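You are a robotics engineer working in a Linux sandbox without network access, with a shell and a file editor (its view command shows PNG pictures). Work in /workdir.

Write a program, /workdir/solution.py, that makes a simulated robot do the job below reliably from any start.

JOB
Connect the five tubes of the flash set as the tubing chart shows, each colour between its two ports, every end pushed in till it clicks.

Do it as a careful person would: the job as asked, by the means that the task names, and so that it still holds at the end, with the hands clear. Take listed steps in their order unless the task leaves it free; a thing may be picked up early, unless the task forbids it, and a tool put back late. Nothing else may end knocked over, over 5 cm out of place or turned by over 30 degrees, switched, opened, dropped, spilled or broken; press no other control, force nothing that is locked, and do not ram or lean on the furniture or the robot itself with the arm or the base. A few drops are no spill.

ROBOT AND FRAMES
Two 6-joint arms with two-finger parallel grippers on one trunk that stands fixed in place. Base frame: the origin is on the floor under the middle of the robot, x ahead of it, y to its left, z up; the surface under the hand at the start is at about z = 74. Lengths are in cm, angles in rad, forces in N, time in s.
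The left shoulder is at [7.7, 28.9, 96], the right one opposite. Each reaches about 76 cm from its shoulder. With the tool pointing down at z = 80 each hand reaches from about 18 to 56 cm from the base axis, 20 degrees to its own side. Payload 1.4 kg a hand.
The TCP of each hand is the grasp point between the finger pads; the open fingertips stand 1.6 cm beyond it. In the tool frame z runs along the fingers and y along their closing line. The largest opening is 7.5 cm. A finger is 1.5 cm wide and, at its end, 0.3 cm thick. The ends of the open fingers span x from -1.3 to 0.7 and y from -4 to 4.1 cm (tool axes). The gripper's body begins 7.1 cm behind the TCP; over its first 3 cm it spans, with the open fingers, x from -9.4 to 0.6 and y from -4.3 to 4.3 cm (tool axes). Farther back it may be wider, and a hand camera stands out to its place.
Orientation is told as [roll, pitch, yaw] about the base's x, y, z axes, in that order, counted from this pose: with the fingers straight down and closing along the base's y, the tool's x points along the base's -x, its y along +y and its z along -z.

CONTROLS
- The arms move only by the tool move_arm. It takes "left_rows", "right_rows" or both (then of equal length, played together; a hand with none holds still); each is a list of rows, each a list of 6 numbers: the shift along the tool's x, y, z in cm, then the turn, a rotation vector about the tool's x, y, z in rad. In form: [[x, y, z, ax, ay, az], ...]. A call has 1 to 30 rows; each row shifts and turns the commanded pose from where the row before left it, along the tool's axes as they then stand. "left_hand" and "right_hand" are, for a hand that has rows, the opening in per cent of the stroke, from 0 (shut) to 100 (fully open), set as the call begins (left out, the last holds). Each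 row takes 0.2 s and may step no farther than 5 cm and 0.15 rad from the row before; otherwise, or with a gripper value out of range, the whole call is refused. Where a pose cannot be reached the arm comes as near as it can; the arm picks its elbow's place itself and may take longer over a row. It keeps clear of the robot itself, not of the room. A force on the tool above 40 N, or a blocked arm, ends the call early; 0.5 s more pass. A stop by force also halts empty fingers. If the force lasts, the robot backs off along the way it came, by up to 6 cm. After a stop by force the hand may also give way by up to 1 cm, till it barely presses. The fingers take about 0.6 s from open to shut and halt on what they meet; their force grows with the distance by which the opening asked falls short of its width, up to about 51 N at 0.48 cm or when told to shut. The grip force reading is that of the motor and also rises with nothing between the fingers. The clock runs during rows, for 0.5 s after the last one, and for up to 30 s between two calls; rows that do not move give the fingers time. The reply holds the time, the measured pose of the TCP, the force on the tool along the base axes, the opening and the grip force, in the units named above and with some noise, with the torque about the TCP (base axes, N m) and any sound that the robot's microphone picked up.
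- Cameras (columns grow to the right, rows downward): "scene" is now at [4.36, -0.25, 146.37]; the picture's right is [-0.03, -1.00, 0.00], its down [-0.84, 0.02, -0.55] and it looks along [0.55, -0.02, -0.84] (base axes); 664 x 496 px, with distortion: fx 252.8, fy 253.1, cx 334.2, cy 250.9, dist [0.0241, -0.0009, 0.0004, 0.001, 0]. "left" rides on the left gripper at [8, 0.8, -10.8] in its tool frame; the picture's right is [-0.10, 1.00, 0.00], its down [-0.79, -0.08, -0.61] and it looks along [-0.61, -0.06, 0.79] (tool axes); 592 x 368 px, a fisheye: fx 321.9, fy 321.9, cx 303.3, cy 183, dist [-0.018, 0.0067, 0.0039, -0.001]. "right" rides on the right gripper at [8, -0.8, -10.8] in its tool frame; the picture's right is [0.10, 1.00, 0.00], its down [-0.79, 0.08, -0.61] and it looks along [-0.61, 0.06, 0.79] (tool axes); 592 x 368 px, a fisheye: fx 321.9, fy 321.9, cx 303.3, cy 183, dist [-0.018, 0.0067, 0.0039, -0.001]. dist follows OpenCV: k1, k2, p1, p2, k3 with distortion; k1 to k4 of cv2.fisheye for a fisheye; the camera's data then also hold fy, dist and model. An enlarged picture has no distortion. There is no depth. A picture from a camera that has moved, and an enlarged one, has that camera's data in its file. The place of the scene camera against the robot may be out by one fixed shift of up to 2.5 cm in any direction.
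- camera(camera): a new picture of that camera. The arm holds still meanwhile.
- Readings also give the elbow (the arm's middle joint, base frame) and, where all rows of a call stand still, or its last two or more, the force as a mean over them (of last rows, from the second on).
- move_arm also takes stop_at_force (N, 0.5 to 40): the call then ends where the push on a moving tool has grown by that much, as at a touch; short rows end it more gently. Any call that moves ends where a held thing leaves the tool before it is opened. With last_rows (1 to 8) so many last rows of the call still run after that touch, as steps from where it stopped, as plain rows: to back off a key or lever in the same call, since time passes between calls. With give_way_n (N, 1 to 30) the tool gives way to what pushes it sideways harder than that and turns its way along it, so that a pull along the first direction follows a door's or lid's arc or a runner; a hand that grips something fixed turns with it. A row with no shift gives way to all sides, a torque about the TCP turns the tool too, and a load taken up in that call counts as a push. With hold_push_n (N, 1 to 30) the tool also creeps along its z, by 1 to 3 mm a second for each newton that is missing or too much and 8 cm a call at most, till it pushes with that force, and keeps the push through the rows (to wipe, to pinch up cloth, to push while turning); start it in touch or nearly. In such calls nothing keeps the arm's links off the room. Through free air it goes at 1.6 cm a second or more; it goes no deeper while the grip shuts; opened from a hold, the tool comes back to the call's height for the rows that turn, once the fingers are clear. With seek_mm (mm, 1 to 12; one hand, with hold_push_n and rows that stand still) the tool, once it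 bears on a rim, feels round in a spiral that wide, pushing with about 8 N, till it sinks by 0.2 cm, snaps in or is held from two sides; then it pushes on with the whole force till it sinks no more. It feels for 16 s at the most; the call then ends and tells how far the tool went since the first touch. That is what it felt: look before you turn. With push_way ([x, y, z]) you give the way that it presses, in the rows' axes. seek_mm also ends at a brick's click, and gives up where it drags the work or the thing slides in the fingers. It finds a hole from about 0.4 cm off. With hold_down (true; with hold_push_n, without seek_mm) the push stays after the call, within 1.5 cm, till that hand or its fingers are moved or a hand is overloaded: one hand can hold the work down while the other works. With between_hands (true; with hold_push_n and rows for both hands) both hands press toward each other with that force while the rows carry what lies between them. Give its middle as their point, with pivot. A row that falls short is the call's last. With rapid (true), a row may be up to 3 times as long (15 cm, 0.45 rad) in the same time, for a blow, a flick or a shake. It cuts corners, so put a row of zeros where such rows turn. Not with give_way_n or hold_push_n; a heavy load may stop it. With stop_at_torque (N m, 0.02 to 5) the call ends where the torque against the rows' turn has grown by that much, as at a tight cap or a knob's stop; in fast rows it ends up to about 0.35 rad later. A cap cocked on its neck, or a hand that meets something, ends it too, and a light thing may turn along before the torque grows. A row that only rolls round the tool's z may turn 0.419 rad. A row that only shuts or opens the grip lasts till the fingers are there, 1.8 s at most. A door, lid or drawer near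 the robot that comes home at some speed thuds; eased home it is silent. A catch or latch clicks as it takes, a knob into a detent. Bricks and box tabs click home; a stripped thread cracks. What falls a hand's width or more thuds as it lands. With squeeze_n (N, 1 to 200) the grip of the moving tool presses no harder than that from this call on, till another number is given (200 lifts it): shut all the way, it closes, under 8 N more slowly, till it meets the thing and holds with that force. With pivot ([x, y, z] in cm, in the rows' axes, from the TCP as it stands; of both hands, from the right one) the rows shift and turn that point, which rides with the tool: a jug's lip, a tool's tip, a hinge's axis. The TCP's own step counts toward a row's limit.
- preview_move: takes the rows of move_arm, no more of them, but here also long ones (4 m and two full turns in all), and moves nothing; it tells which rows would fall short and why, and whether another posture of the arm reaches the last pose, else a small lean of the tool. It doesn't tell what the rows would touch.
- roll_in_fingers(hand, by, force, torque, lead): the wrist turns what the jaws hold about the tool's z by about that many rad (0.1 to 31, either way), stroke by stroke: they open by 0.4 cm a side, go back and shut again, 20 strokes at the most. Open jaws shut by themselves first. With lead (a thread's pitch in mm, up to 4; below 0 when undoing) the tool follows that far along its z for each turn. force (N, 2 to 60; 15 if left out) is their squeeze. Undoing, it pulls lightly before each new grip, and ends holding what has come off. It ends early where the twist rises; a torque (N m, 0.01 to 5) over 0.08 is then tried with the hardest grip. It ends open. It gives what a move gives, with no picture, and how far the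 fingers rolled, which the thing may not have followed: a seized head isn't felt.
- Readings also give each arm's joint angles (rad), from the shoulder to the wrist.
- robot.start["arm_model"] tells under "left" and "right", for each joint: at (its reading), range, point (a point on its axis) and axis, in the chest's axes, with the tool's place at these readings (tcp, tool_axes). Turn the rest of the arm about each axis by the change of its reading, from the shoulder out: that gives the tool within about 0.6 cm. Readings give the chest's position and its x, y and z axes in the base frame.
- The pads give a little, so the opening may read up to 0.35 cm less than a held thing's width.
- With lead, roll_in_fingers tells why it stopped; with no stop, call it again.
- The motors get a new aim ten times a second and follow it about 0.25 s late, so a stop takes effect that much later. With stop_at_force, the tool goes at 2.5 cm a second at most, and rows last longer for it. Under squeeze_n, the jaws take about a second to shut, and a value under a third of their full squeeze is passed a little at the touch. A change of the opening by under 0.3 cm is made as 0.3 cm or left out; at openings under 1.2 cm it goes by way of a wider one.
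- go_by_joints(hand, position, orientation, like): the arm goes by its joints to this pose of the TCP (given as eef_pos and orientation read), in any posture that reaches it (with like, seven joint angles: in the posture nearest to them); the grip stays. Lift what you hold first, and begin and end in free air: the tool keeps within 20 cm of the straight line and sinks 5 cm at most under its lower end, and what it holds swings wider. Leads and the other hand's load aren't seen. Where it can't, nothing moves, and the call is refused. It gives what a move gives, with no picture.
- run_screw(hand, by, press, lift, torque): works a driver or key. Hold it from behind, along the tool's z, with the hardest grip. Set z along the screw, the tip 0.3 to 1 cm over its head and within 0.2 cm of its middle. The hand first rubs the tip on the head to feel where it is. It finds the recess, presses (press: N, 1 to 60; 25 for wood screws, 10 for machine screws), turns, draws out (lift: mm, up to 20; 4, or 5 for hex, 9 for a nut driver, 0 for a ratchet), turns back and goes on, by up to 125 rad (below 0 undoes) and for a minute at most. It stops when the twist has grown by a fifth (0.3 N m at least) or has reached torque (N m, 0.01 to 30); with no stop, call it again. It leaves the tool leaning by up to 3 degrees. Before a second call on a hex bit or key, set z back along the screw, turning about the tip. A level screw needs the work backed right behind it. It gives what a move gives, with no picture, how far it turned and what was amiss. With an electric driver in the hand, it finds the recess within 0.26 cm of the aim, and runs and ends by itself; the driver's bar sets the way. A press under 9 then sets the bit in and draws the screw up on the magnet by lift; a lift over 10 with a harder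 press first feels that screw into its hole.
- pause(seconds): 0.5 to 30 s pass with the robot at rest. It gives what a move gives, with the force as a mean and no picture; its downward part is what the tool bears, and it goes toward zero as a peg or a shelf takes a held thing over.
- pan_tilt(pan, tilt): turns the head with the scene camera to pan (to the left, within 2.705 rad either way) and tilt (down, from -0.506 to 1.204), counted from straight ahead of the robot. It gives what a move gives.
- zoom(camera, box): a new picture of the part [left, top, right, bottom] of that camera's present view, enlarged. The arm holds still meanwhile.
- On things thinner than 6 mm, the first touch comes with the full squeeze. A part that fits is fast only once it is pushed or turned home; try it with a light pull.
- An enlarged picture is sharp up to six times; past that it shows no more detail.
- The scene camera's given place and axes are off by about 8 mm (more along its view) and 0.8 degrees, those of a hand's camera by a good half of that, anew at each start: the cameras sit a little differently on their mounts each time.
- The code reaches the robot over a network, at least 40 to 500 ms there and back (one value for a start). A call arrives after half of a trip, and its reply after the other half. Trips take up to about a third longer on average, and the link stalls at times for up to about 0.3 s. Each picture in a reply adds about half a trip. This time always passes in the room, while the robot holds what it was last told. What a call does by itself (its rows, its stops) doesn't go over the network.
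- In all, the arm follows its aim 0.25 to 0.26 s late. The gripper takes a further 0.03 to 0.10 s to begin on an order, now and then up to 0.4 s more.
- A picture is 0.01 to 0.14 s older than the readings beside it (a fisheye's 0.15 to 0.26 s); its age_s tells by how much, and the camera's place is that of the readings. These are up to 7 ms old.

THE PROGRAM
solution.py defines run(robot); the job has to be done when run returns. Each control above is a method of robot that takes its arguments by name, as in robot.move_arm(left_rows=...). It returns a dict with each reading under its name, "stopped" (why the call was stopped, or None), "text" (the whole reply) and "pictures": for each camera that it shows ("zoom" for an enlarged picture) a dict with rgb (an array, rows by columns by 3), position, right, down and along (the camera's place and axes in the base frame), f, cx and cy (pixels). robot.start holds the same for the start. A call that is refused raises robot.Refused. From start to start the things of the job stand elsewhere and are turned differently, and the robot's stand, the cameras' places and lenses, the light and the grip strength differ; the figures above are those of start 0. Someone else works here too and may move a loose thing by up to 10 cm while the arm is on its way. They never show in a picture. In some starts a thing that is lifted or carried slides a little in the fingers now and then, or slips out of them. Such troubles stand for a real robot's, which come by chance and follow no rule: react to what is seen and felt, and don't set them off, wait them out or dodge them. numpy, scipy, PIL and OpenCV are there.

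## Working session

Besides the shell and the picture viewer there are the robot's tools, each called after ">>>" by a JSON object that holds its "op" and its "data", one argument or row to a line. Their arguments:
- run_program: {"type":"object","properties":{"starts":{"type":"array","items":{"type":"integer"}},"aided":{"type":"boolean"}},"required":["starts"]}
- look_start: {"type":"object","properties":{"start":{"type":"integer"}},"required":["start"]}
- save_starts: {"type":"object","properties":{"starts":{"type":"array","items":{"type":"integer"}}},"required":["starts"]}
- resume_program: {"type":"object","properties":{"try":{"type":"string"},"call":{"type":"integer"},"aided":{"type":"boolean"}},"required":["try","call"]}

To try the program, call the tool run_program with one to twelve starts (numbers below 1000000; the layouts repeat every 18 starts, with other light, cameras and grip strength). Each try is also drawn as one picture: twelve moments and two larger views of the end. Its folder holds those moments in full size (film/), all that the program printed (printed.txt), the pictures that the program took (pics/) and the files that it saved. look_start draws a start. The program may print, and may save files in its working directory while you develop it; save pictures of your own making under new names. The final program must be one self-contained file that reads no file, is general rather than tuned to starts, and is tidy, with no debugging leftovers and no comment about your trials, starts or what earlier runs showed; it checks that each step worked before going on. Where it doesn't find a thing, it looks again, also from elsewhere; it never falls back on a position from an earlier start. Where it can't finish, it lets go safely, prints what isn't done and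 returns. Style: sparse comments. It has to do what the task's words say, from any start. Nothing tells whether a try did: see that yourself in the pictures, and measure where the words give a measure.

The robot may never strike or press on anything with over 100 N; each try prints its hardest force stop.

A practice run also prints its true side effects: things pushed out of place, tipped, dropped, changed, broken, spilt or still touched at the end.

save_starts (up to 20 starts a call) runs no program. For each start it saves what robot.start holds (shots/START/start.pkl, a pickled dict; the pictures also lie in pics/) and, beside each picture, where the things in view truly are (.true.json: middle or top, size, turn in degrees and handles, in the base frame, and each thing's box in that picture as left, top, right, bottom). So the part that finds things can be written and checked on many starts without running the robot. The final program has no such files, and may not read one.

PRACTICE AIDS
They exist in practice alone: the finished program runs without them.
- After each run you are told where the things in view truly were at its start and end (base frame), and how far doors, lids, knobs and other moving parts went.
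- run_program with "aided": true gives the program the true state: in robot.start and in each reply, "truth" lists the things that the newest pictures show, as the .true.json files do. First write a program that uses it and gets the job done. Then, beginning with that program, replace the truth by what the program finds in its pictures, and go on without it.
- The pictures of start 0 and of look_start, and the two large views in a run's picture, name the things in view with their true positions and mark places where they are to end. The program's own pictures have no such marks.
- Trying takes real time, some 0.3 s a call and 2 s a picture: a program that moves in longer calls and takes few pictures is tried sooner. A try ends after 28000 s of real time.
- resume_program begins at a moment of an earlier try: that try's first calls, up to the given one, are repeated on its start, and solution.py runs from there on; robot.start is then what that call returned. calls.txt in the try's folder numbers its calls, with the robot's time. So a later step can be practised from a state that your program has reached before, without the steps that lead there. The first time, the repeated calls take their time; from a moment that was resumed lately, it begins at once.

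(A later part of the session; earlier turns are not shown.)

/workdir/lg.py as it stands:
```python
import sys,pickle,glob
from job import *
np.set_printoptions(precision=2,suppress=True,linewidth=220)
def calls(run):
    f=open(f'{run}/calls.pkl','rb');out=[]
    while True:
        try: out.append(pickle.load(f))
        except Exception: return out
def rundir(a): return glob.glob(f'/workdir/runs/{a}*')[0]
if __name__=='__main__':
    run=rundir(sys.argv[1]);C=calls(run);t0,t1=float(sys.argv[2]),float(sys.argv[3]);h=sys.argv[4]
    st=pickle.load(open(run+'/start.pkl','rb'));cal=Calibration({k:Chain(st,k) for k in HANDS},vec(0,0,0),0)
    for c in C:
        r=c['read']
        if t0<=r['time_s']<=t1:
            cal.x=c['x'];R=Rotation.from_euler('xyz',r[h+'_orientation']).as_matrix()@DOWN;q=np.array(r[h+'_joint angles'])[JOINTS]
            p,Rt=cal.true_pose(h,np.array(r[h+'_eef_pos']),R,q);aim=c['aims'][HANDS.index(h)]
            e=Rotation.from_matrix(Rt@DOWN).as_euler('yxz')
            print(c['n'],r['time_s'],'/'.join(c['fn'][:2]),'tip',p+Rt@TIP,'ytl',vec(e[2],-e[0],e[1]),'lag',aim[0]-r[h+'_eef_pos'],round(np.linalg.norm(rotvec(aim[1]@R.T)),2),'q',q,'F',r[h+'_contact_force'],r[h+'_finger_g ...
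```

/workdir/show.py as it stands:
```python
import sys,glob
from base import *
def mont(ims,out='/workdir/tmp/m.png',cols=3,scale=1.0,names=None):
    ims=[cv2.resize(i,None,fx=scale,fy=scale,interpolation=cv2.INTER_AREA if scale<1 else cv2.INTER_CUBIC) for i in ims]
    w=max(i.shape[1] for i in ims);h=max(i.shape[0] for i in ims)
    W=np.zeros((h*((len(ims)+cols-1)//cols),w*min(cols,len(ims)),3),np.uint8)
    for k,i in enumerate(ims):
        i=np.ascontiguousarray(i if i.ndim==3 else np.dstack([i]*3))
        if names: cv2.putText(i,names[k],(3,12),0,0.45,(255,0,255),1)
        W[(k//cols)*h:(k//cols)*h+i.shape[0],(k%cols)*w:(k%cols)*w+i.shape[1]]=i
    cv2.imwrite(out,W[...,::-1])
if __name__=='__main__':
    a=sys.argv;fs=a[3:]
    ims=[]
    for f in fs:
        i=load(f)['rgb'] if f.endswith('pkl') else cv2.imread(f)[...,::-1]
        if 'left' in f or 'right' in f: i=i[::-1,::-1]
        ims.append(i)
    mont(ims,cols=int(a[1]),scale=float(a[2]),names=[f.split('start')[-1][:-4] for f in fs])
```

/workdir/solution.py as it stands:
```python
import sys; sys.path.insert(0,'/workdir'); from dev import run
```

```bash
cd /workdir && python lg.py 029_start7011 130 175 left | cut -c1-220 | grep -v overview | head -30; python lg.py 029_start7011 130 175 right | cut -c1-220 | grep -v overview | head -30;  python pv.py -t 029_start3009 11 25 1
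```

```text
66 131.4 take/connect tip [-5.16 -7.06  0.83] ytl [-1.36  0.7  -0.  ] lag [-0.   -0.02 -0.16] 0.01 q [ 0.1   0.58  2.07  0.21  0.95 -1.22] F [0.3, -0.9, 1.0] 2.34  
67 132.6 take/connect tip [-5.17 -7.09  0.52] ytl [-1.36  0.7   0.  ] lag [ 0.03 -0.03 -0.07] 0.01 q [ 0.1   0.59  2.08  0.2   0.95 -1.22] F [0.7, -0.4, 0.7] 2.34  
68 133.8 take/connect tip [-5.18 -7.05  0.36] ytl [-1.36  0.7   0.  ] lag [ 0.04 -0.07 -0.13] 0.01 q [ 0.1   0.59  2.08  0.19  0.95 -1.22] F [0.2, 0.5, 1.2] 2.34  
69 135.1 take/connect tip [-5.18 -7.16  0.11] ytl [-1.36  0.7   0.  ] lag [ 0.04  0.04 -0.1 ] 0.0 q [ 0.1   0.6   2.08  0.18  0.95 -1.22] F [0.9, 0.1, 1.1] 2.34  
70 136.3 take/connect tip [-5.21 -7.16  0.04] ytl [-1.36  0.7  -0.  ] lag [ 0.07  0.04 -0.25] 0.0 q [ 0.1   0.6   2.08  0.18  0.95 -1.22] F [-2.5, 1.5, 4.8] 2.37  
71 138.0 close_on/take tip [-5.36 -7.22  0.03] ytl [-1.36  0.7  -0.01] lag [ 0.21  0.09 -0.23] 0.01 q [ 0.1   0.6   2.08  0.18  0.94 -1.22] F [-1.5, 1.1, 5.5] 1.35  
72 144.1 carry/connect tip [ -5.68 -12.74   2.24] ytl [0.  0.7 0. ] lag [ 0.07 -0.06 -0.14] 0.0 q [ 0.54  0.45  2.3  -0.28  1.94  0.38] F [0.1, 1.0, 0.9] 1.35  
73 144.1 held/connect tip [ -5.68 -12.74   2.24] ytl [0.  0.7 0. ] lag [ 0.07 -0.06 -0.14] 0.0 q [ 0.54  0.45  2.3  -0.28  1.94  0.38] F [0.1, 1.0, 0.9] 1.35  
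74 144.1 tip_error/connect tip [ -5.68 -12.74   2.24] ytl [0.  0.7 0. ] lag [ 0.07 -0.06 -0.14] 0.0 q [ 0.54  0.45  2.3  -0.28  1.94  0.38] F [0.1, 1.0, 0.9] 1.35  
75 146.5 connect/perform tip [ -3.47 -12.82   2.29] ytl [ 0.02  0.71 -0.  ] lag [ 0.13 -0.   -0.13] 0.01 q [ 0.51  0.5   2.21 -0.25  1.93  0.38] F [-1.1, 0.7, 0.0] 1.35  
76 147.5 connect/perform tip [ -3.37 -12.82   2.16] ytl [ 0.01  0.7  -0.  ] lag [ 0.11 -0.   -0.1 ] 0.01 q [ 0.51  0.5   2.21 -0.25  1.92  0.37] F [-1.1, 0.9, 0.2] 1.35  
77 148.8 push/connect tip [ -2.86 -12.8    2.03] ytl [0.01 0.69 0.01] lag [0.19 0.   0.01] 0.0 q [ 0.5   0.52  2.18 -0.23  1.92  0.36] F [-3.9, 1.9, 3.7] 1.35  
78 150.2 lean/push tip [ -2.72 -12.64   2.15] ytl [0.02 0.7  0.  ] lag [ 0.78 -0.28  0.39] 0.03 q [ 0.5   0.52  2.18 -0.23  1.93  0.36] F [-2.1, -0.1, 0.6] 1.35  
79 151.9 lean/push tip [ -2.5  -12.63   2.18] ytl [0.02 0.7  0.01] lag [ 1.7  -0.43  1.15] 0.08 q [ 0.5   0.53  2.17 -0.22  1.94  0.36] F [-4.4, 1.3, -1.5] 1.35  
80 153.5 lean/push tip [ -2.26 -12.6    2.25] ytl [0.02 0.7  0.01] lag [ 2.61 -0.61  1.91] 0.13 q [ 0.5   0.53  2.16 -0.22  1.94  0.36] F [-5.7, 1.3, -1.2] 1.35  
81 155.2 lean/push tip [ -2.04 -12.51   2.28] ytl [0.02 0.7  0.01] lag [ 3.51 -0.81  2.76] 0.18 q [ 0.49  0.53  2.15 -0.22  1.93  0.36] F [-11.5, 0.3, -0.8] 1.35  
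82 156.8 lean/push tip [ -1.92 -12.46   2.32] ytl [0.03 0.7  0.01] lag [ 4.33 -0.91  3.51] 0.22 q [ 0.49  0.53  2.15 -0.22  1.93  0.36] F [-14.5, 1.7, 0.8] 1.35  
83 158.4 lean/push tip [ -1.48 -12.51   2.41] ytl [0.03 0.71 0.  ] lag [ 4.74 -0.93  4.21] 0.25 q [ 0.48  0.54  2.14 -0.23  1.93  0.35] F [-10.6, 0.2, -7.7] 1.35 snap 
84 159.7 lean/push tip [ -1.42 -12.46   2.38] ytl [0.03 0.7  0.01] lag [ 5.03 -0.93  4.27] 0.27 q [ 0.48  0.54  2.13 -0.21  1.93  0.35] F [-17.6, 1.7, 1.4] 1.35  
85 162.5 lean/push tip [ -1.68 -12.49   2.13] ytl [0.01 0.68 0.01] lag [ 2.44 -0.6   1.47] 0.12 q [ 0.48  0.55  2.12 -0.19  1.91  0.34] F [-11.8, 0.7, 10.4] 1.35  
86 164.1 push/connect tip [ -1.86 -12.58   2.04] ytl [0.01 0.69 0.  ] lag [ 0.3   0.07 -0.01] 0.01 q [ 0.48  0.54  2.14 -0.22  1.9   0.34] F [-3.0, 0.0, 6.0] 1.35  
87 165.8 connect/perform tip [ -1.81 -12.53   1.95] ytl [0.01 0.69 0.  ] lag [0.25 0.03 0.08] 0.01 q [ 0.48  0.55  2.14 -0.22  1.91  0.35] F [-0.8, 0.8, 0.8] 2.34  
88 166.8 press_home/connect tip [ -1.88 -12.74   2.01] ytl [0.   0.69 0.01] lag [ 0.21 -0.07  0.16] 0.01 q [ 0.48  0.55  2.14 -0.22  1.91  0.34] F [0.5, 0.3, 0.3] 2.34  
89 167.9 press_home/connect tip [ -1.68 -12.89   2.13] ytl [ 0.   0.7 -0. ] lag [0.2  0.01 0.15] 0.01 q [ 0.49  0.54  2.14 -0.23  1.91  0.34] F [0.3, 0.4, -1.0] 2.34  
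90 168.9 press_home/connect tip [ -1.53 -12.84   2.23] ytl [-0.   0.7 -0. ] lag [0.07 0.02 0.07] 0.0 q [ 0.48  0.54  2.14 -0.23  1.9   0.33] F [-0.2, 0.2, -1.2] 2.34  
91 169.9 press_home/connect tip [ -1.66 -12.86   2.18] ytl [-0.01  0.7  -0.  ] lag [0.09 0.05 0.07] 0.01 q [ 0.48  0.54  2.14 -0.23  1.9   0.33] F [1.5, -0.7, -0.1] 2.34  
92 171.6 close_on/press_home tip [ -1.69 -12.85   2.19] ytl [0.  0.7 0. ] lag [0.12 0.04 0.06] 0.01 q [ 0.48  0.54  2.14 -0.22  1.91  0.34] F [-0.7, 0.7, -0.4] 1.35  
93 172.6 push/press_home tip [ -1.66 -12.74   2.18] ytl [0.   0.69 0.  ] lag [ 0.18 -0.06  0.07] 0.01 q [ 0.48  0.54  2.13 -0.22  1.91  0.34] F [-1.8, 0.4, 0.1] 1.35  
94 174.1 lean/push tip [ -1.58 -12.66   2.22] ytl [0.   0.7  0.01] lag [ 0.87 -0.25  0.54] 0.04 q [ 0.48  0.54  2.13 -0.21  1.91  0.34] F [-1.8, 0.5, 1.3] 1.35  
66 131.4 take/connect tip [-30.31 -79.68  24.33] ytl [-1.13 -0.   -0.  ] lag [-0.16  0.24  0.04] 0.0 q [-1.1   0.16  1.59  1.39  1.57 -0.  ] F [-0.8, -0.2, -0.3] 7.49  
67 132.6 take/connect tip [-30.31 -79.68  24.33] ytl [-1.13 -0.   -0.  ] lag [-0.16  0.24  0.04] 0.0 q [-1.1   0.16  1.59  1.39  1.57 -0.  ] F [-0.4, 0.1, 0.5] 7.49  
68 133.8 take/connect tip [-30.31 -79.68  24.33] ytl [-1.13 -0.   -0.  ] lag [-0.16  0.24  0.04] 0.0 q [-1.1   0.16  1.59  1.39  1.57 -0.  ] F [-0.6, -0.1, -0.3] 7.49  
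69 135.1 take/connect tip [-30.31 -79.68  24.33] ytl [-1.13 -0.   -0.  ] lag [-0.16  0.24  0.04] 0.0 q [-1.1   0.16  1.59  1.39  1.57 -0.  ] F [0.1, 1.0, -0.5] 7.49  
70 136.3 take/connect tip [-30.31 -79.68  24.33] ytl [-1.13 -0.   -0.  ] lag [-0.16  0.24  0.04] 0.0 q [-1.1   0.16  1.59  1.39  1.57 -0.  ] F [-0.6, 0.0, 0.2] 7.49  
71 138.0 close_on/take tip [-30.31 -79.68  24.33] ytl [-1.13 -0.   -0.  ] lag [-0.16  0.24  0.04] 0.0 q [-1.1   0.16  1.59  1.39  1.57 -0.  ] F [-1.0, -0.4, -0.2] 7.49  
72 144.1 carry/connect tip [-30.31 -79.68  24.33] ytl [-1.13 -0.   -0.  ] lag [-0.16  0.24  0.04] 0.0 q [-1.1   0.16  1.59  1.39  1.57 -0.  ] F [-0.4, 0.0, 0.4] 7.49  
73 144.1 held/connect tip [-30.31 -79.68  24.33] ytl [-1.13 -0.   -0.  ] lag [-0.16  0.24  0.04] 0.0 q [-1.1   0.16  1.59  1.39  1.57 -0.  ] F [-0.4, 0.0, 0.4] 7.49  
74 144.1 tip_error/connect tip [-30.31 -79.68  24.33] ytl [-1.13 -0.   -0.  ] lag [-0.16  0.24  0.04] 0.0 q [-1.1   0.16  1.59  1.39  1.57 -0.  ] F [-0.4, 0.0, 0.4] 7.49  
75 146.5 connect/perform tip [-30.32 -79.68  24.33] ytl [-1.13 -0.   -0.  ] lag [-0.16  0.24  0.04] 0.0 q [-1.1   0.16  1.59  1.39  1.57 -0.  ] F [0.0, -0.2, -0.3] 7.49  
76 147.5 connect/perform tip [-30.32 -79.68  24.33] ytl [-1.13 -0.   -0.  ] lag [-0.16  0.24  0.04] 0.0 q [-1.1   0.16  1.59  1.39  1.57 -0.  ] F [0.5, -0.7, 0.3] 7.49  
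77 148.8 push/connect tip [-30.32 -79.68  24.33] ytl [-1.13 -0.   -0.  ] lag [-0.16  0.24  0.04] 0.0 q [-1.1   0.16  1.59  1.39  1.57 -0.  ] F [-0.7, -0.1, -0.1] 7.49  
78 150.2 lean/push tip [-30.32 -79.68  24.33] ytl [-1.13 -0.   -0.  ] lag [-0.16  0.24  0.04] 0.0 q [-1.1   0.16  1.59  1.39  1.57 -0.  ] F [0.2, -0.2, 0.6] 7.49  
79 151.9 lean/push tip [-30.32 -79.68  24.33] ytl [-1.13 -0.   -0.  ] lag [-0.16  0.24  0.04] 0.0 q [-1.1   0.16  1.59  1.39  1.57 -0.  ] F [0.0, 0.4, 0.0] 7.49  
80 153.5 lean/push tip [-30.32 -79.68  24.33] ytl [-1.13 -0.   -0.  ] lag [-0.16  0.24  0.04] 0.0 q [-1.1   0.16  1.59  1.39  1.57 -0.  ] F [-0.3, 0.6, 0.5] 7.49  
81 155.2 lean/push tip [-30.32 -79.68  24.33] ytl [-1.13 -0.   -0.  ] lag [-0.16  0.24  0.04] 0.0 q [-1.1   0.16  1.59  1.39  1.57 -0.  ] F [0.8, -0.9, 0.4] 7.49  
82 156.8 lean/push tip [-30.32 -79.68  24.33] ytl [-1.13 -0.   -0.  ] lag [-0.16  0.24  0.04] 0.0 q [-1.1   0.16  1.59  1.39  1.57 -0.  ] F [0.8, 0.5, -0.3] 7.49  
83 158.4 lean/push tip [-30.32 -79.68  24.33] ytl [-1.13 -0.   -0.  ] lag [-0.16  0.24  0.04] 0.0 q [-1.1   0.16  1.59  1.39  1.57 -0.  ] F [0.7, -0.1, -0.2] 7.49 snap 
84 159.7 lean/push tip [-30.31 -79.66  24.35] ytl [-1.13 -0.   -0.  ] lag [-0.17  0.22  0.02] 0.0 q [-1.1   0.16  1.59  1.39  1.57 -0.  ] F [0.2, -0.2, 0.5] 7.49  
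85 162.5 lean/push tip [-30.31 -79.66  24.35] ytl [-1.13 -0.   -0.  ] lag [-0.17  0.22  0.02] 0.0 q [-1.1   0.16  1.59  1.39  1.57 -0.  ] F [0.1, -0.9, 0.7] 7.49  
86 164.1 push/connect tip [-30.31 -79.66  24.35] ytl [-1.13 -0.   -0.  ] lag [-0.17  0.22  0.02] 0.0 q [-1.1   0.16  1.59  1.39  1.57 -0.  ] F [-0.1, 0.3, 0.3] 7.49  
87 165.8 connect/perform tip [-30.31 -79.66  24.35] ytl [-1.13 -0.   -0.  ] lag [-0.17  0.22  0.02] 0.0 q [-1.1   0.16  1.59  1.39  1.57 -0.  ] F [-0.3, 1.2, -0.3] 7.49  
88 166.8 press_home/connect tip [-30.31 -79.66  24.35] ytl [-1.13 -0.   -0.  ] lag [-0.17  0.22  0.02] 0.0 q [-1.1   0.16  1.59  1.39  1.57 -0.  ] F [-0.2, 0.1, 1.2] 7.49  
89 167.9 press_home/connect tip [-30.31 -79.66  24.35] ytl [-1.13 -0.   -0.  ] lag [-0.17  0.22  0.02] 0.0 q [-1.1   0.16  1.59  1.39  1.57 -0.  ] F [-0.3, -1.0, 0.2] 7.49  
90 168.9 press_home/connect tip [-30.31 -79.66  24.35] ytl [-1.13 -0.   -0.  ] lag [-0.17  0.22  0.02] 0.0 q [-1.1   0.16  1.59  1.39  1.57 -0.  ] F [-0.1, -0.2, -0.1] 7.49  
91 169.9 press_home/connect tip [-30.31 -79.66  24.35] ytl [-1.13 -0.   -0.  ] lag [-0.17  0.22  0.02] 0.0 q [-1.1   0.16  1.59  1.39  1.57 -0.  ] F [0.0, 0.0, -0.7] 7.49  
92 171.6 close_on/press_home tip [-30.31 -79.66  24.35] ytl [-1.13 -0.   -0.  ] lag [-0.17  0.22  0.02] 0.0 q [-1.1   0.16  1.59  1.39  1.57 -0.  ] F [-0.4, 0.5, -0.6] 7.49  
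93 172.6 push/press_home tip [-30.31 -79.66  24.35] ytl [-1.13 -0.   -0.  ] lag [-0.17  0.22  0.02] 0.0 q [-1.1   0.16  1.59  1.39  1.57 -0.  ] F [0.4, 0.3, 0.5] 7.49  
94 174.1 lean/push tip [-30.31 -79.66  24.35] ytl [-1.13 -0.   -0.  ] lag [-0.17  0.22  0.02] 0.0 q [-1.1   0.16  1.59  1.39  1.57 -0.  ] F [0.0, -0.3, 1.0] 7.49  
```

View /workdir/tmp/m.png

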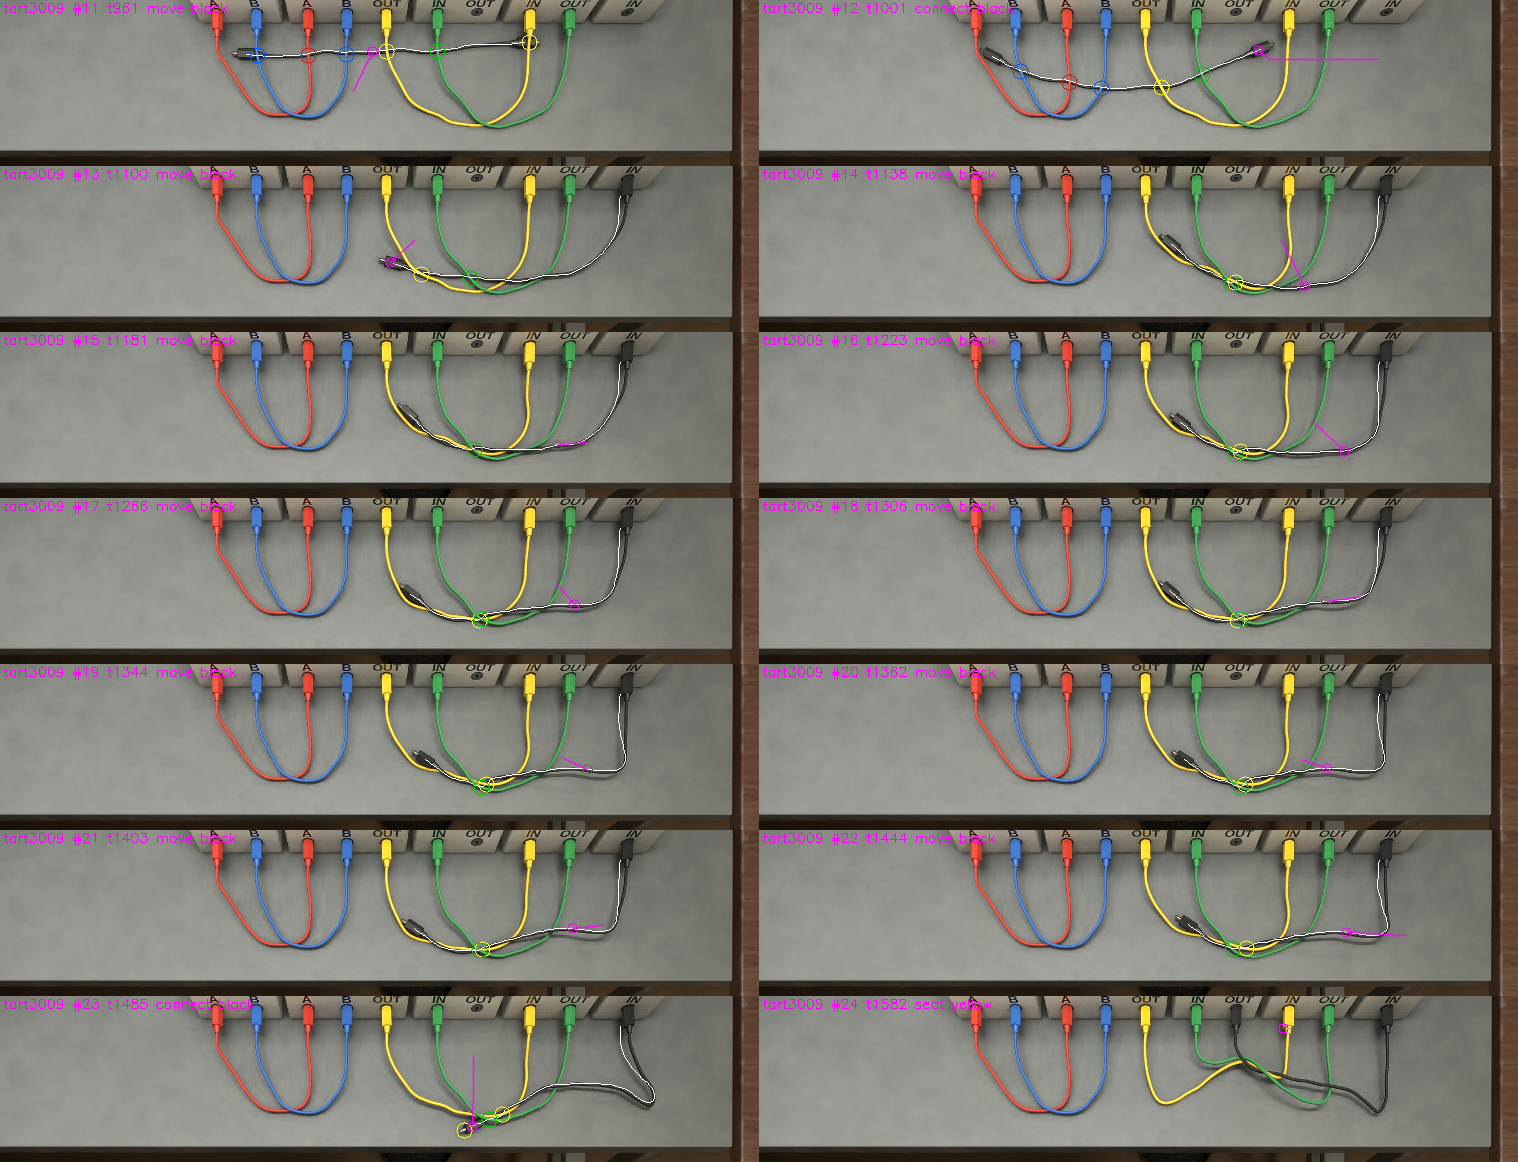

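```bash
cd /workdir && python build.py solution.py && cp solution.py final_v2.py && awk 'length>120' solution.py; grep -n "print\|DBG\|open(" solution.py; python -c "import solution; print('ok')"; python -m pyflakes solution.py 2>&1 | head; python -c "
print([18*k+l for k,l in zip(range(1101,9000,613),[1,4,6,7,10,11,13,3,0,12,14,2])])"
```

```text
1719:            print(f"Stopped: {reason}.")
1722:        print(f"Not done, no plug is home in: {', '.join(undone)}." if undone else "All five tubes are connected.")
ok
python3.13: No module named pyflakes
[19819, 30856, 41892, 52927, 63964, 74999, 86035, 97059, 108090, 119136, 130172, 141194]
```

>>> {"op": "run_program", "data": {
  "starts": [19819,30856,41892,52927,63964,74999,86035,97059,108090,119136,130172,141194]
}}

```text
start 19819: the program ran to its end; ended at 1098 s after 648 calls; force stops 0; side effects: none; picture: runs/030_start19819/film.png
truly, at the start (base frame, cm): red tube middle [45.3, 30.5, 74.3]; red tube end middle [48.1, 46.3, 74.6], turned 169.0 degrees; red tube end middle [42.6, 14.7, 74.6], turned 169.0 degrees; blue tube middle [41.4, -14.5, 74.3]; blue tube end middle [42.1, 1.4, 74.6], turned 177.0 degrees; blue tube end middle [40.7, -30.5, 74.6], turned 178.0 degrees; yellow tube middle [49.7, -4.6, 74.3]; yellow tube end middle [51.6, 14.9, 74.6], turned 175.0 degrees; yellow tube end middle [46.9, -24.1, 74.6], turned 170.0 degrees; green tube middle [49.9, 18.3, 74.4]; green tube end middle [48.2, 37.2, 74.6], turned 178.0 degrees; green tube end middle [52.3, -0.4, 74.7], turned -83.0 degrees; black tube middle [47.8, 2.2, 74.4]; black tube end middle [46.6, 22.4, 74.6], turned 169.0 degrees; black tube end middle [50.5, -17.8, 74.7], turned -83.0 degrees
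truly, at the end (base frame, cm): red tube middle [44.0, 29.3, 75.8]; red tube end middle [52.2, 36.7, 76.6], turned -123.0 degrees; red tube end middle [52.2, 24.0, 76.6], turned -105.0 degrees; blue tube middle [44.0, 24.3, 75.7]; blue tube end middle [52.2, 31.2, 76.6], turned -161.0 degrees; blue tube end middle [52.2, 18.5, 76.6], turned 89.0 degrees; yellow tube middle [42.8, 2.7, 75.3]; yellow tube end middle [52.2, 13.0, 76.6], turned -74.0 degrees; yellow tube end middle [52.2, -7.2, 76.6], turned -63.0 degrees; green tube middle [43.1, -3.9, 75.2]; green tube end middle [52.2, 5.8, 76.6], turned 179.0 degrees; green tube end middle [52.2, -12.8, 76.6], turned 92.0 degrees; black tube middle [42.7, -10.9, 75.3]; black tube end middle [52.2, 0.2, 76.6], turned -137.0 degrees; black tube end middle [52.2, -21.0, 76.6], turned -70.0 degrees; mug middle [54.0, -55.0, 77.7], turned -50.0 degrees
All five tubes are connected.

start 30856: the program ran to its end; ended at 996 s after 588 calls; force stops 0; side effects: none; picture: runs/030_start30856/film.png
truly, at the start (base frame, cm): red tube middle [41.5, 18.9, 74.3]; red tube end middle [42.3, 34.9, 74.6], turned 176.0 degrees; red tube end middle [40.7, 2.9, 74.6], turned 177.0 degrees; blue tube middle [35.6, -31.5, 74.3]; blue tube end middle [36.8, -15.6, 74.6], turned 176.0 degrees; blue tube end middle [34.5, -47.5, 74.6], turned 176.0 degrees; yellow tube middle [39.7, -25.7, 74.3]; yellow tube end middle [40.5, -6.0, 74.6], turned 178.0 degrees; yellow tube end middle [39.0, -45.4, 74.6], turned 178.0 degrees; green tube middle [36.6, 22.3, 74.3]; green tube end middle [38.3, 41.1, 74.6], turned 175.0 degrees; green tube end middle [35.0, 3.4, 74.6], turned 174.0 degrees; black tube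 middle [44.1, 2.7, 74.3]; black tube end middle [45.6, 22.9, 74.6], turned 176.0 degrees; black tube end middle [42.6, -17.4, 74.6], turned 175.0 degrees
truly, at the end (base frame, cm): red tube middle [39.1, 14.9, 75.4]; red tube end middle [47.2, 21.8, 76.6], turned -102.0 degrees; red tube end middle [47.2, 9.0, 76.6], turned 146.0 degrees; blue tube middle [38.9, 9.7, 75.5]; blue tube end middle [47.2, 16.2, 76.6], turned -118.0 degrees; blue tube end middle [47.2, 3.5, 76.6], turned -40.0 degrees; yellow tube middle [37.8, -12.4, 75.1]; yellow tube end middle [47.2, -2.0, 76.6], turned -42.0 degrees; yellow tube end middle [47.2, -22.2, 76.6], turned -108.0 degrees; green tube middle [38.8, -20.2, 75.4]; green tube end middle [47.2, -9.2, 76.6], turned 52.0 degrees; green tube end middle [47.2, -27.8, 76.6], turned -93.0 degrees; black tube middle [37.8, -25.8, 75.4]; black tube end middle [47.2, -14.8, 76.6], turned 93.0 degrees; black tube end middle [47.2, -36.0, 76.6], turned 73.0 degrees; mug middle [49.0, -70.0, 77.7], turned -50.0 degrees
All five tubes are connected.

start 41892: the program ran to its end; ended at 1129 s after 642 calls; force stops 0; side effects: none; picture: runs/030_start41892/film.png
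truly, at the start (base frame, cm): red tube middle [41.2, 33.9, 74.3]; red tube end middle [44.9, 49.5, 74.6], turned 170.0 degrees; red tube end middle [37.4, 18.3, 74.7], turned -106.0 degrees; blue tube middle [34.7, -20.0, 74.3]; blue tube end middle [35.9, -4.0, 74.6], turned 176.0 degrees; blue tube end middle [33.6, -35.9, 74.6], turned 177.0 degrees; yellow tube middle [42.5, -18.3, 74.3]; yellow tube end middle [40.3, 1.3, 74.6], turned -173.0 degrees; yellow tube end middle [44.7, -37.9, 74.6], turned -173.0 degrees; green tube middle [38.8, 21.4, 74.3]; green tube end middle [33.4, 39.5, 74.6], turned -165.0 degrees; green tube end middle [42.6, 2.9, 74.6], turned -178.0 degrees; black tube middle [44.8, -4.1, 74.3]; black tube end middle [44.5, 16.2, 74.6], turned -179.0 degrees; black tube end middle [45.0, -24.3, 74.6], turned 180.0 degrees
truly, at the end (base frame, cm): red tube middle [39.0, 24.9, 75.3]; red tube end middle [47.2, 31.8, 76.6], turned -86.0 degrees; red tube end middle [47.2, 19.0, 76.6], turned 95.0 degrees; blue tube middle [39.1, 18.9, 75.6]; blue tube end middle [47.2, 26.2, 76.6], turned -97.0 degrees; blue tube end middle [47.2, 13.5, 76.6], turned 59.0 degrees; yellow tube middle [39.4, -4.7, 75.4]; yellow tube end middle [47.2, 8.0, 76.6], turned -89.0 degrees; yellow tube end middle [47.2, -12.2, 76.6], turned -81.0 degrees; green tube middle [38.9, -9.7, 75.5]; green tube end middle [47.2, 0.8, 76.6], turned 97.0 degrees; green tube end middle [47.2, -17.8, 76.6], turned -162.0 degrees; black tube middle [37.8, -15.3, 75.1]; black tube end middle [47.2, -4.8, 76.6], turned 101.0 degrees; black tube end middle [47.2, -26.0, 76.6], turned 134.0 degrees; mug middle [49.0, -60.0, 77.7], turned -50.0 degrees
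All five tubes are connected.

start 52927: the program ran to its end; ended at 1501 s after 752 calls; force stops 0; side effects: none; picture: runs/030_start52927/film.png
truly, at the start (base frame, cm): red tube middle [47.3, 18.8, 74.3]; red tube end middle [48.6, 34.8, 74.6], turned 174.0 degrees; red tube end middle [46.1, 2.8, 74.6], turned 174.0 degrees; blue tube middle [33.1, -27.1, 74.3]; blue tube end middle [33.3, -11.2, 74.6], turned 179.0 degrees; blue tube end middle [32.9, -43.1, 74.6], turned 180.0 degrees; yellow tube middle [43.5, -16.2, 74.3]; yellow tube end middle [39.5, 3.1, 74.6], turned -172.0 degrees; yellow tube end middle [47.8, -35.4, 74.6], turned -170.0 degrees; green tube middle [34.6, 17.2, 74.3]; green tube end middle [34.4, 36.2, 74.6], turned -179.0 degrees; green tube end middle [34.7, -1.7, 74.6], turned 180.0 degrees; black tube middle [44.1, 5.1, 74.3]; black tube end middle [45.8, 25.2, 74.6], turned 165.0 degrees; black tube end middle [41.5, -15.0, 74.7], turned -99.0 degrees
truly, at the end (base frame, cm): red tube middle [39.0, 19.9, 75.4]; red tube end middle [47.2, 26.8, 76.6], turned 81.0 degrees; red tube end middle [47.2, 14.0, 76.6], turned 107.0 degrees; blue tube middle [39.1, 15.5, 75.6]; blue tube end middle [47.2, 21.2, 76.6], turned -167.0 degrees; blue tube end middle [47.2, 8.5, 76.5], turned 178.0 degrees; yellow tube middle [37.9, -8.0, 75.3]; yellow tube end middle [47.2, 3.0, 76.6], turned 90.0 degrees; yellow tube end middle [47.2, -17.2, 76.6], turned 57.0 degrees; green tube middle [39.3, -15.1, 75.5]; green tube end middle [47.2, -4.2, 76.6], turned 77.0 degrees; green tube end middle [47.2, -22.8, 76.6], turned -150.0 degrees; black tube middle [37.8, -21.2, 75.5]; black tube end middle [47.2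, -9.8, 76.6], turned -90.0 degrees; black tube end middle [47.2, -31.0, 76.6], turned -90.0 degrees; mug middle [49.0, -65.0, 77.7], turned -50.0 degrees
All five tubes are connected.

start 63964: the program ran to its end; ended at 1175 s after 648 calls; force stops 0; side effects: none; picture: runs/030_start63964/film.png
truly, at the start (base frame, cm): red tube middle [39.0, 10.7, 74.3]; red tube end middle [39.8, 26.7, 74.6], turned 177.0 degrees; red tube end middle [38.3, -5.3, 74.6], turned 177.0 degrees; blue tube middle [41.3, -31.1, 74.4]; blue tube end middle [34.2, -17.2, 74.7], turned -52.0 degrees; blue tube end middle [43.5, -46.7, 74.6], turned 171.0 degrees; yellow tube middle [38.9, -31.5, 74.3]; yellow tube end middle [39.0, -11.8, 74.6], turned 179.0 degrees; yellow tube end middle [39.0, -51.2, 74.6], turned -179.0 degrees; green tube middle [45.5, 19.3, 74.3]; green tube end middle [43.8, 38.2, 74.6], turned -175.0 degrees; green tube end middle [47.2, 0.5, 74.6], turned -175.0 degrees; black tube middle [42.4, -6.4, 74.3]; black tube end middle [42.0, 13.8, 74.6], turned -179.0 degrees; black tube end middle [42.7, -26.7, 74.6], turned -179.0 degrees; bleed knob middle [54.0, 47.0, 75.3], turned -90.0 degrees
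truly, at the end (base frame, cm): red tube middle [39.2, 9.3, 75.2]; red tube end middle [47.2, 16.8, 76.6], turned -86.0 degrees; red tube end middle [47.2, 4.0, 76.5], turned -170.0 degrees; blue tube middle [39.3, 3.4, 75.4]; blue tube end middle [47.2, 11.1, 76.6], turned 79.0 degrees; blue tube end middle [47.2, -1.5, 76.6], turned -96.0 degrees; yellow tube middle [40.2, -19.5, 75.3]; yellow tube end middle [47.2, -7.0, 76.6], turned 71.0 degrees; yellow tube end middle [47.2, -27.2, 76.6], turned -93.0 degrees; green tube middle [38.0, -23.8, 75.4]; green tube end middle [47.2, -14.2, 76.6], turned -95.0 degrees; green tube end middle [47.2, -32.8, 76.6], turned 58.0 degrees; black tube middle [37.8, -30.6, 75.1]; black tube end middle [47.2, -19.8, 76.6], turned 91.0 degrees; black tube end middle [47.2, -41.0, 76.6], turned 122.0 degrees; mug middle [49.0, -75.0, 77.7], turned -50.0 degrees
All five tubes are connected.

start 74999: the program ran to its end; ended at 1410 s after 719 calls; force stops 1, the hardest at 40 N; side effects: none; picture: runs/030_start74999/film.png
truly, at the start (base frame, cm): red tube middle [43.2, 18.3, 74.3]; red tube end middle [39.0, 33.8, 74.6], turned -165.0 degrees; red tube end middle [47.4, 2.9, 74.6], turned -165.0 degrees; blue tube middle [35.8, -30.9, 74.3]; blue tube end middle [36.3, -14.9, 74.6], turned 178.0 degrees; blue tube end middle [35.4, -46.9, 74.6], turned 179.0 degrees; yellow tube middle [43.0, -27.9, 74.4]; yellow tube end middle [39.9, -8.4, 74.7], turned -85.0 degrees; yellow tube end middle [46.0, -47.4, 74.6], turned 164.0 degrees; green tube middle [33.3, 12.7, 74.3]; green tube end middle [33.8, 31.6, 74.6], turned 179.0 degrees; green tube end middle [32.8, -6.2, 74.6], turned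 178.0 degrees; black tube middle [42.2, -13.9, 74.4]; black tube end middle [41.3, 6.3, 74.6], turned 167.0 degrees; black tube end middle [46.5, -33.4, 74.7], turned -70.0 degrees
truly, at the end (base frame, cm): red tube middle [39.0, 15.1, 75.3]; red tube end middle [47.2, 21.8, 76.6], turned -38.0 degrees; red tube end middle [47.2, 9.0, 76.6], turned 89.0 degrees; blue tube middle [38.9, 9.6, 75.6]; blue tube end middle [47.2, 16.2, 76.6], turned -96.0 degrees; blue tube end middle [47.2, 3.5, 76.6], turned -56.0 degrees; yellow tube middle [39.2, -15.3, 75.4]; yellow tube end middle [47.1, -2.1, 76.6], turned 88.0 degrees; yellow tube end middle [47.1, -22.3, 76.6], turned -80.0 degrees; green tube middle [38.6, -20.3, 75.2]; green tube end middle [47.2, -9.2, 76.6], turned -16.0 degrees; green tube end middle [47.2, -27.8, 76.6], turned 109.0 degrees; black tube middle [38.4, -25.1, 75.3]; black tube end middle [47.2, -14.8, 76.6], turned 91.0 degrees; black tube end middle [47.2, -36.0, 76.6], turned 90.0 degrees; mug middle [49.0, -70.0, 77.7], turned -50.0 degrees
All five tubes are connected.

start 86035: the program ran to its end; ended at 1169 s after 642 calls; force stops 0; side effects: none; picture: runs/030_start86035/film.png
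truly, at the start (base frame, cm): red tube middle [41.5, 33.2, 74.3]; red tube end middle [44.3, 49.0, 74.6], turned 169.0 degrees; red tube end middle [38.8, 17.4, 74.6], turned 169.0 degrees; blue tube middle [44.7, -17.1, 74.3]; blue tube end middle [44.2, -1.1, 74.6], turned -178.0 degrees; blue tube end middle [45.1, -33.1, 74.6], turned -178.0 degrees; yellow tube middle [46.0, -6.3, 74.3]; yellow tube end middle [45.0, 13.4, 74.6], turned -177.0 degrees; yellow tube end middle [47.0, -26.0, 74.6], turned -177.0 degrees; green tube middle [43.6, 29.7, 74.3]; green tube end middle [48.5, 47.9, 74.6], turned 167.0 degrees; green tube end middle [39.2, 11.3, 74.6], turned 170.0 degrees; black tube middle [42.1, 2.8, 74.3]; black tube end middle [43.5, 23.0, 74.6], turned 169.0 degrees; black tube end middle [41.6, -17.4, 74.6], turned 175.0 degrees; mug middle [49.0, -55.0, 77.7], turned -50.0 degrees
truly, at the end (base frame, cm): red tube middle [39.0, 30.0, 75.3]; red tube end middle [47.2, 36.8, 76.6], turned -94.0 degrees; red tube end middle [47.2, 24.0, 76.6], turned 101.0 degrees; blue tube middle [39.0, 24.3, 75.5]; blue tube end middle [47.2, 31.2, 76.6], turned -93.0 degrees; blue tube end middle [47.2, 18.5, 76.6], turned -12.0 degrees; yellow tube middle [37.8, 2.6, 75.2]; yellow tube end middle [47.2, 13.0, 76.6], turned 165.0 degrees; yellow tube end middle [47.2, -7.2, 76.6], turned 32.0 degrees; green tube middle [38.0, -3.9, 75.5]; green tube end middle [47.2, 5.8, 76.6], turned -148.0 degrees; green tube end middle [47.2, -12.8, 76.6], turned 85.0 degrees; black tube middle [37.7, -10.8, 75.3]; black tube end middle [47.2, 0.2, 76.6], turned 160.0 degrees; black tube end middle [47.2, -21.0, 76.6], turned -87.0 degrees; mug middle [49.0, -55.0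, 77.7], turned -50.0 degrees
All five tubes are connected.

start 97059: the program ran to its end; ended at 1152 s after 659 calls; force stops 0; side effects: none; picture: runs/030_start97059/film.png
truly, at the start (base frame, cm): red tube middle [46.8, 17.7, 74.3]; red tube end middle [46.3, 33.7, 74.6], turned -179.0 degrees; red tube end middle [47.3, 1.7, 74.6], turned -179.0 degrees; blue tube middle [35.1, -29.0, 74.3]; blue tube end middle [35.4, -13.0, 74.6], turned 179.0 degrees; blue tube end middle [34.8, -45.0, 74.6], turned 180.0 degrees; yellow tube middle [42.3, -29.3, 74.3]; yellow tube end middle [40.4, -9.6, 74.6], turned -174.0 degrees; yellow tube end middle [44.2, -48.9, 74.6], turned -174.0 degrees; green tube middle [38.5, 19.2, 74.3]; green tube end middle [41.5, 37.9, 74.6], turned 171.0 degrees; green tube end middle [35.5, 0.5, 74.6], turned 170.0 degrees; black tube middle [44.6, -2.4, 74.3]; black tube end middle [43.8, 17.8, 74.6], turned -178.0 degrees; black tube end middle [45.4, -22.6, 74.6], turned -178.0 degrees
truly, at the end (base frame, cm): red tube middle [39.1, 14.8, 75.4]; red tube end middle [47.2, 21.8, 76.6], turned 124.0 degrees; red tube end middle [47.2, 9.0, 76.6], turned 103.0 degrees; blue tube middle [39.0, 9.6, 75.6]; blue tube end middle [47.2, 16.2, 76.6], turned -150.0 degrees; blue tube end middle [47.2, 3.5, 76.6], turned -98.0 degrees; yellow tube middle [37.8, -12.4, 75.2]; yellow tube end middle [47.2, -2.0, 76.6], turned 95.0 degrees; yellow tube end middle [47.2, -22.2, 76.6], turned -109.0 degrees; green tube middle [38.9, -20.3, 75.4]; green tube end middle [47.2, -9.2, 76.6], turned -59.0 degrees; green tube end middle [47.2, -27.8, 76.6], turned -44.0 degrees; black tube middle [37.7, -25.9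, 75.4]; black tube end middle [47.2, -14.8, 76.6], turned -177.0 degrees; black tube end middle [47.2, -36.0, 76.6], turned -24.0 degrees; mug middle [49.0, -70.0, 77.7], turned -50.0 degrees
All five tubes are connected.

start 108090: the program ran to its end; ended at 1402 s after 752 calls; force stops 0; side effects: none; picture: runs/030_start108090/film.png
truly, at the start (base frame, cm): red tube middle [45.2, 10.8, 74.3]; red tube end middle [44.2, 26.8, 74.6], turned -175.0 degrees; red tube end middle [46.0, -5.2, 74.6], turned -180.0 degrees; blue tube middle [35.2, -25.5, 74.3]; blue tube end middle [35.6, -9.5, 74.6], turned 179.0 degrees; blue tube end middle [34.9, -41.5, 74.6], turned 179.0 degrees; yellow tube middle [45.6, -21.2, 74.3]; yellow tube end middle [38.0, -3.6, 74.7], turned -51.0 degrees; yellow tube end middle [49.5, -40.4, 74.6], turned -169.0 degrees; green tube middle [41.9, 26.0, 74.3]; green tube end middle [37.7, 44.4, 74.6], turned -167.0 degrees; green tube end middle [46.7, 7.8, 74.7], turned -73.0 degrees; black tube middle [41.8, -4.2, 74.3]; black tube end middle [41.6, 15.9, 74.6], turned -174.0 degrees; black tube end middle [44.0, -24.0, 74.6], turned -161.0 degrees
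truly, at the end (base frame, cm): red tube middle [39.0, 20.1, 75.3]; red tube end middle [47.2, 26.8, 76.6], turned 109.0 degrees; red tube end middle [47.2, 14.0, 76.6], turned 86.0 degrees; blue tube middle [39.0, 14.7, 75.5]; blue tube end middle [47.2, 21.2, 76.6], turned 136.0 degrees; blue tube end middle [47.2, 8.5, 76.6], turned -95.0 degrees; yellow tube middle [37.8, -7.3, 75.2]; yellow tube end middle [47.2, 3.0, 76.6], turned -104.0 degrees; yellow tube end middle [47.2, -17.2, 76.6], turned -25.0 degrees; green tube middle [38.0, -13.9, 75.5]; green tube end middle [47.2, -4.2, 76.6], turned -110.0 degrees; green tube end middle [47.2, -22.8, 76.6], turned -12.0 degrees; black tube middle [37.7, -20.7, 75.2]; black tube end middle [47.2, -9.8, 76.6], turned 141.0 degrees; black tube end middle [47.2, -31.0, 76.6], turned 72.0 degrees; mug middle [49.0, -65.0, 77.7], turned -50.0 degrees
All five tubes are connected.

start 119136: the program ran to its end; ended at 1333 s after 745 calls; force stops 0; side effects: none; picture: runs/030_start119136/film.png
truly, at the start (base frame, cm): red tube middle [43.0, 25.5, 74.3]; red tube end middle [45.8, 41.1, 74.6], turned 178.0 degrees; red tube end middle [39.2, 9.9, 74.6], turned 167.0 degrees; blue tube middle [41.5, -18.6, 74.3]; blue tube end middle [35.9, -3.6, 74.6], turned 142.0 degrees; blue tube end middle [47.1, -33.6, 74.6], turned -168.0 degrees; yellow tube middle [43.8, -7.7, 74.4]; yellow tube end middle [47.5, 11.4, 74.6], turned 176.0 degrees; yellow tube end middle [37.5, -26.4, 74.7], turned -120.0 degrees; green tube middle [38.4, 21.3, 74.3]; green tube end middle [41.1, 40.1, 74.6], turned 166.0 degrees; green tube end middle [35.6, 2.6, 74.6], turned 170.0 degrees; black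 tube middle [39.9, 11.8, 74.6]; black tube end middle [41.0, 31.9, 74.7], turned 1.0 degrees; black tube end middle [35.8, -7.9, 74.9], turned 177.0 degrees
truly, at the end (base frame, cm): red tube middle [39.3, 24.2, 75.3]; red tube end middle [47.2, 31.8, 76.6], turned -40.0 degrees; red tube end middle [47.2, 19.0, 76.6], turned 119.0 degrees; blue tube middle [39.0, 19.1, 75.5]; blue tube end middle [47.2, 26.2, 76.6], turned -142.0 degrees; blue tube end middle [47.2, 13.5, 76.6], turned 82.0 degrees; yellow tube middle [37.8, -2.4, 75.4]; yellow tube end middle [47.2, 8.0, 76.6], turned 110.0 degrees; yellow tube end middle [47.2, -12.2, 76.6], turned 75.0 degrees; green tube middle [38.0, -8.6, 75.2]; green tube end middle [47.2, 0.8, 76.6], turned 75.0 degrees; green tube end middle [47.2, -17.8, 76.6], turned -142.0 degrees; black tube middle [38.1, -16.6, 75.6]; black tube end middle [47.2, -4.8, 76.6], turned 91.0 degrees; black tube end middle [47.2, -26.0, 76.6], turned 90.0 degrees; mug middle [49.0, -60.0, 77.7], turned -50.0 degrees
All five tubes are connected.

start 130172: the program ran to its end; ended at 1170 s after 667 calls; force stops 0; side effects: none; picture: runs/030_start130172/film.png
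truly, at the start (base frame, cm): red tube middle [38.6, 15.8, 74.3]; red tube end middle [39.5, 31.8, 74.6], turned 176.0 degrees; red tube end middle [37.7, -0.2, 74.6], turned 176.0 degrees; blue tube middle [46.9, -29.6, 74.3]; blue tube end middle [46.8, -13.6, 74.6], turned 175.0 degrees; blue tube end middle [47.4, -45.6, 74.6], turned 178.0 degrees; yellow tube middle [43.4, -19.4, 74.3]; yellow tube end middle [47.5, -0.2, 74.6], turned 172.0 degrees; yellow tube end middle [40.8, -38.8, 74.6], turned -178.0 degrees; green tube middle [34.6, 7.0, 74.3]; green tube end middle [33.9, 25.9, 74.6], turned -178.0 degrees; green tube end middle [35.2, -11.9, 74.6], turned -179.0 degrees; black tube middle [45.2, -6.3, 74.4]; black tube end middle [47.2, 13.8, 74.6], turned 176.0 degrees; black tube end middle [44.8, -26.4, 74.7], turned -88.0 degrees; bleed knob middle [54.0, 52.0, 75.3], turned -90.0 degrees
truly, at the end (base frame, cm): red tube middle [39.0, 15.1, 75.4]; red tube end middle [47.2, 21.8, 76.6], turned 93.0 degrees; red tube end middle [47.2, 9.0, 76.6], turned -87.0 degrees; blue tube middle [39.0, 9.7, 75.5]; blue tube end middle [47.2, 16.2, 76.6], turned -149.0 degrees; blue tube end middle [47.2, 3.5, 76.6], turned 109.0 degrees; yellow tube middle [37.9, -12.7, 75.2]; yellow tube end middle [47.2, -2.0, 76.6], turned 57.0 degrees; yellow tube end middle [47.2, -22.2, 76.6], turned 7.0 degrees; green tube middle [39.0, -16.0, 75.7]; green tube end middle [47.2, -9.1, 76.6], turned -79.0 degrees; green tube end middle [47.2, -27.8, 76.6], turned 98.0 degrees; black tube middle [37.6, -25.5, 75.2]; black tube end middle [47.2, -14.8, 76.6], turned -12.0 degrees; black tube end middle [47.2, -36.0, 76.6], turned 111.0 degrees; mug middle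 [49.0, -70.0, 77.7], turned -50.0 degrees
All five tubes are connected.

start 141194: the program ran to its end; ended at 1159 s after 650 calls; force stops 0; side effects: none; picture: runs/030_start141194/film.png
truly, at the start (base frame, cm): red tube middle [39.8, 27.7, 74.3]; red tube end middle [40.0, 43.8, 74.6], turned 179.0 degrees; red tube end middle [39.6, 11.7, 74.6], turned 179.0 degrees; blue tube middle [44.8, -17.2, 74.3]; blue tube end middle [46.7, -1.5, 74.6], turned 169.0 degrees; blue tube end middle [41.3, -32.8, 74.6], turned 159.0 degrees; yellow tube middle [47.5, -12.2, 74.3]; yellow tube end middle [47.6, 7.5, 74.6], turned 176.0 degrees; yellow tube end middle [47.2, -32.0, 74.6], turned 175.0 degrees; green tube middle [34.0, 25.6, 74.3]; green tube end middle [35.1, 44.5, 74.6], turned 177.0 degrees; green tube end middle [32.8, 6.8, 74.6], turned 176.0 degrees; black tube middle [46.1, -3.5, 74.4]; black tube end middle [47.7, 16.7, 74.6], turned 174.0 degrees; black tube end middle [45.7, -23.7, 74.7], turned -94.0 degrees; bleed knob middle [54.0, 57.0, 75.3], turned -90.0 degrees
truly, at the end (base frame, cm): red tube middle [39.0, 20.1, 75.3]; red tube end middle [47.2, 26.8, 76.6], turned -88.0 degrees; red tube end middle [47.2, 14.0, 76.6], turned 106.0 degrees; blue tube middle [39.0, 14.6, 75.5]; blue tube end middle [47.2, 21.2, 76.6], turned 105.0 degrees; blue tube end middle [47.2, 8.5, 76.6], turned -55.0 degrees; yellow tube middle [37.8, -7.4, 75.2]; yellow tube end middle [47.2, 3.0, 76.6], turned -104.0 degrees; yellow tube end middle [47.2, -17.2, 76.6], turned 73.0 degrees; green tube middle [38.8, -15.2, 75.5]; green tube end middle [47.2, -4.2, 76.7], turned -162.0 degrees; green tube end middle [47.2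, -22.8, 76.6], turned 145.0 degrees; black tube middle [37.8, -20.7, 75.4]; black tube end middle [47.2, -9.8, 76.6], turned 92.0 degrees; black tube end middle [47.2, -31.0, 76.6], turned 92.0 degrees; mug middle [49.0, -65.0, 77.7], turned -50.0 degrees
All five tubes are connected.
```

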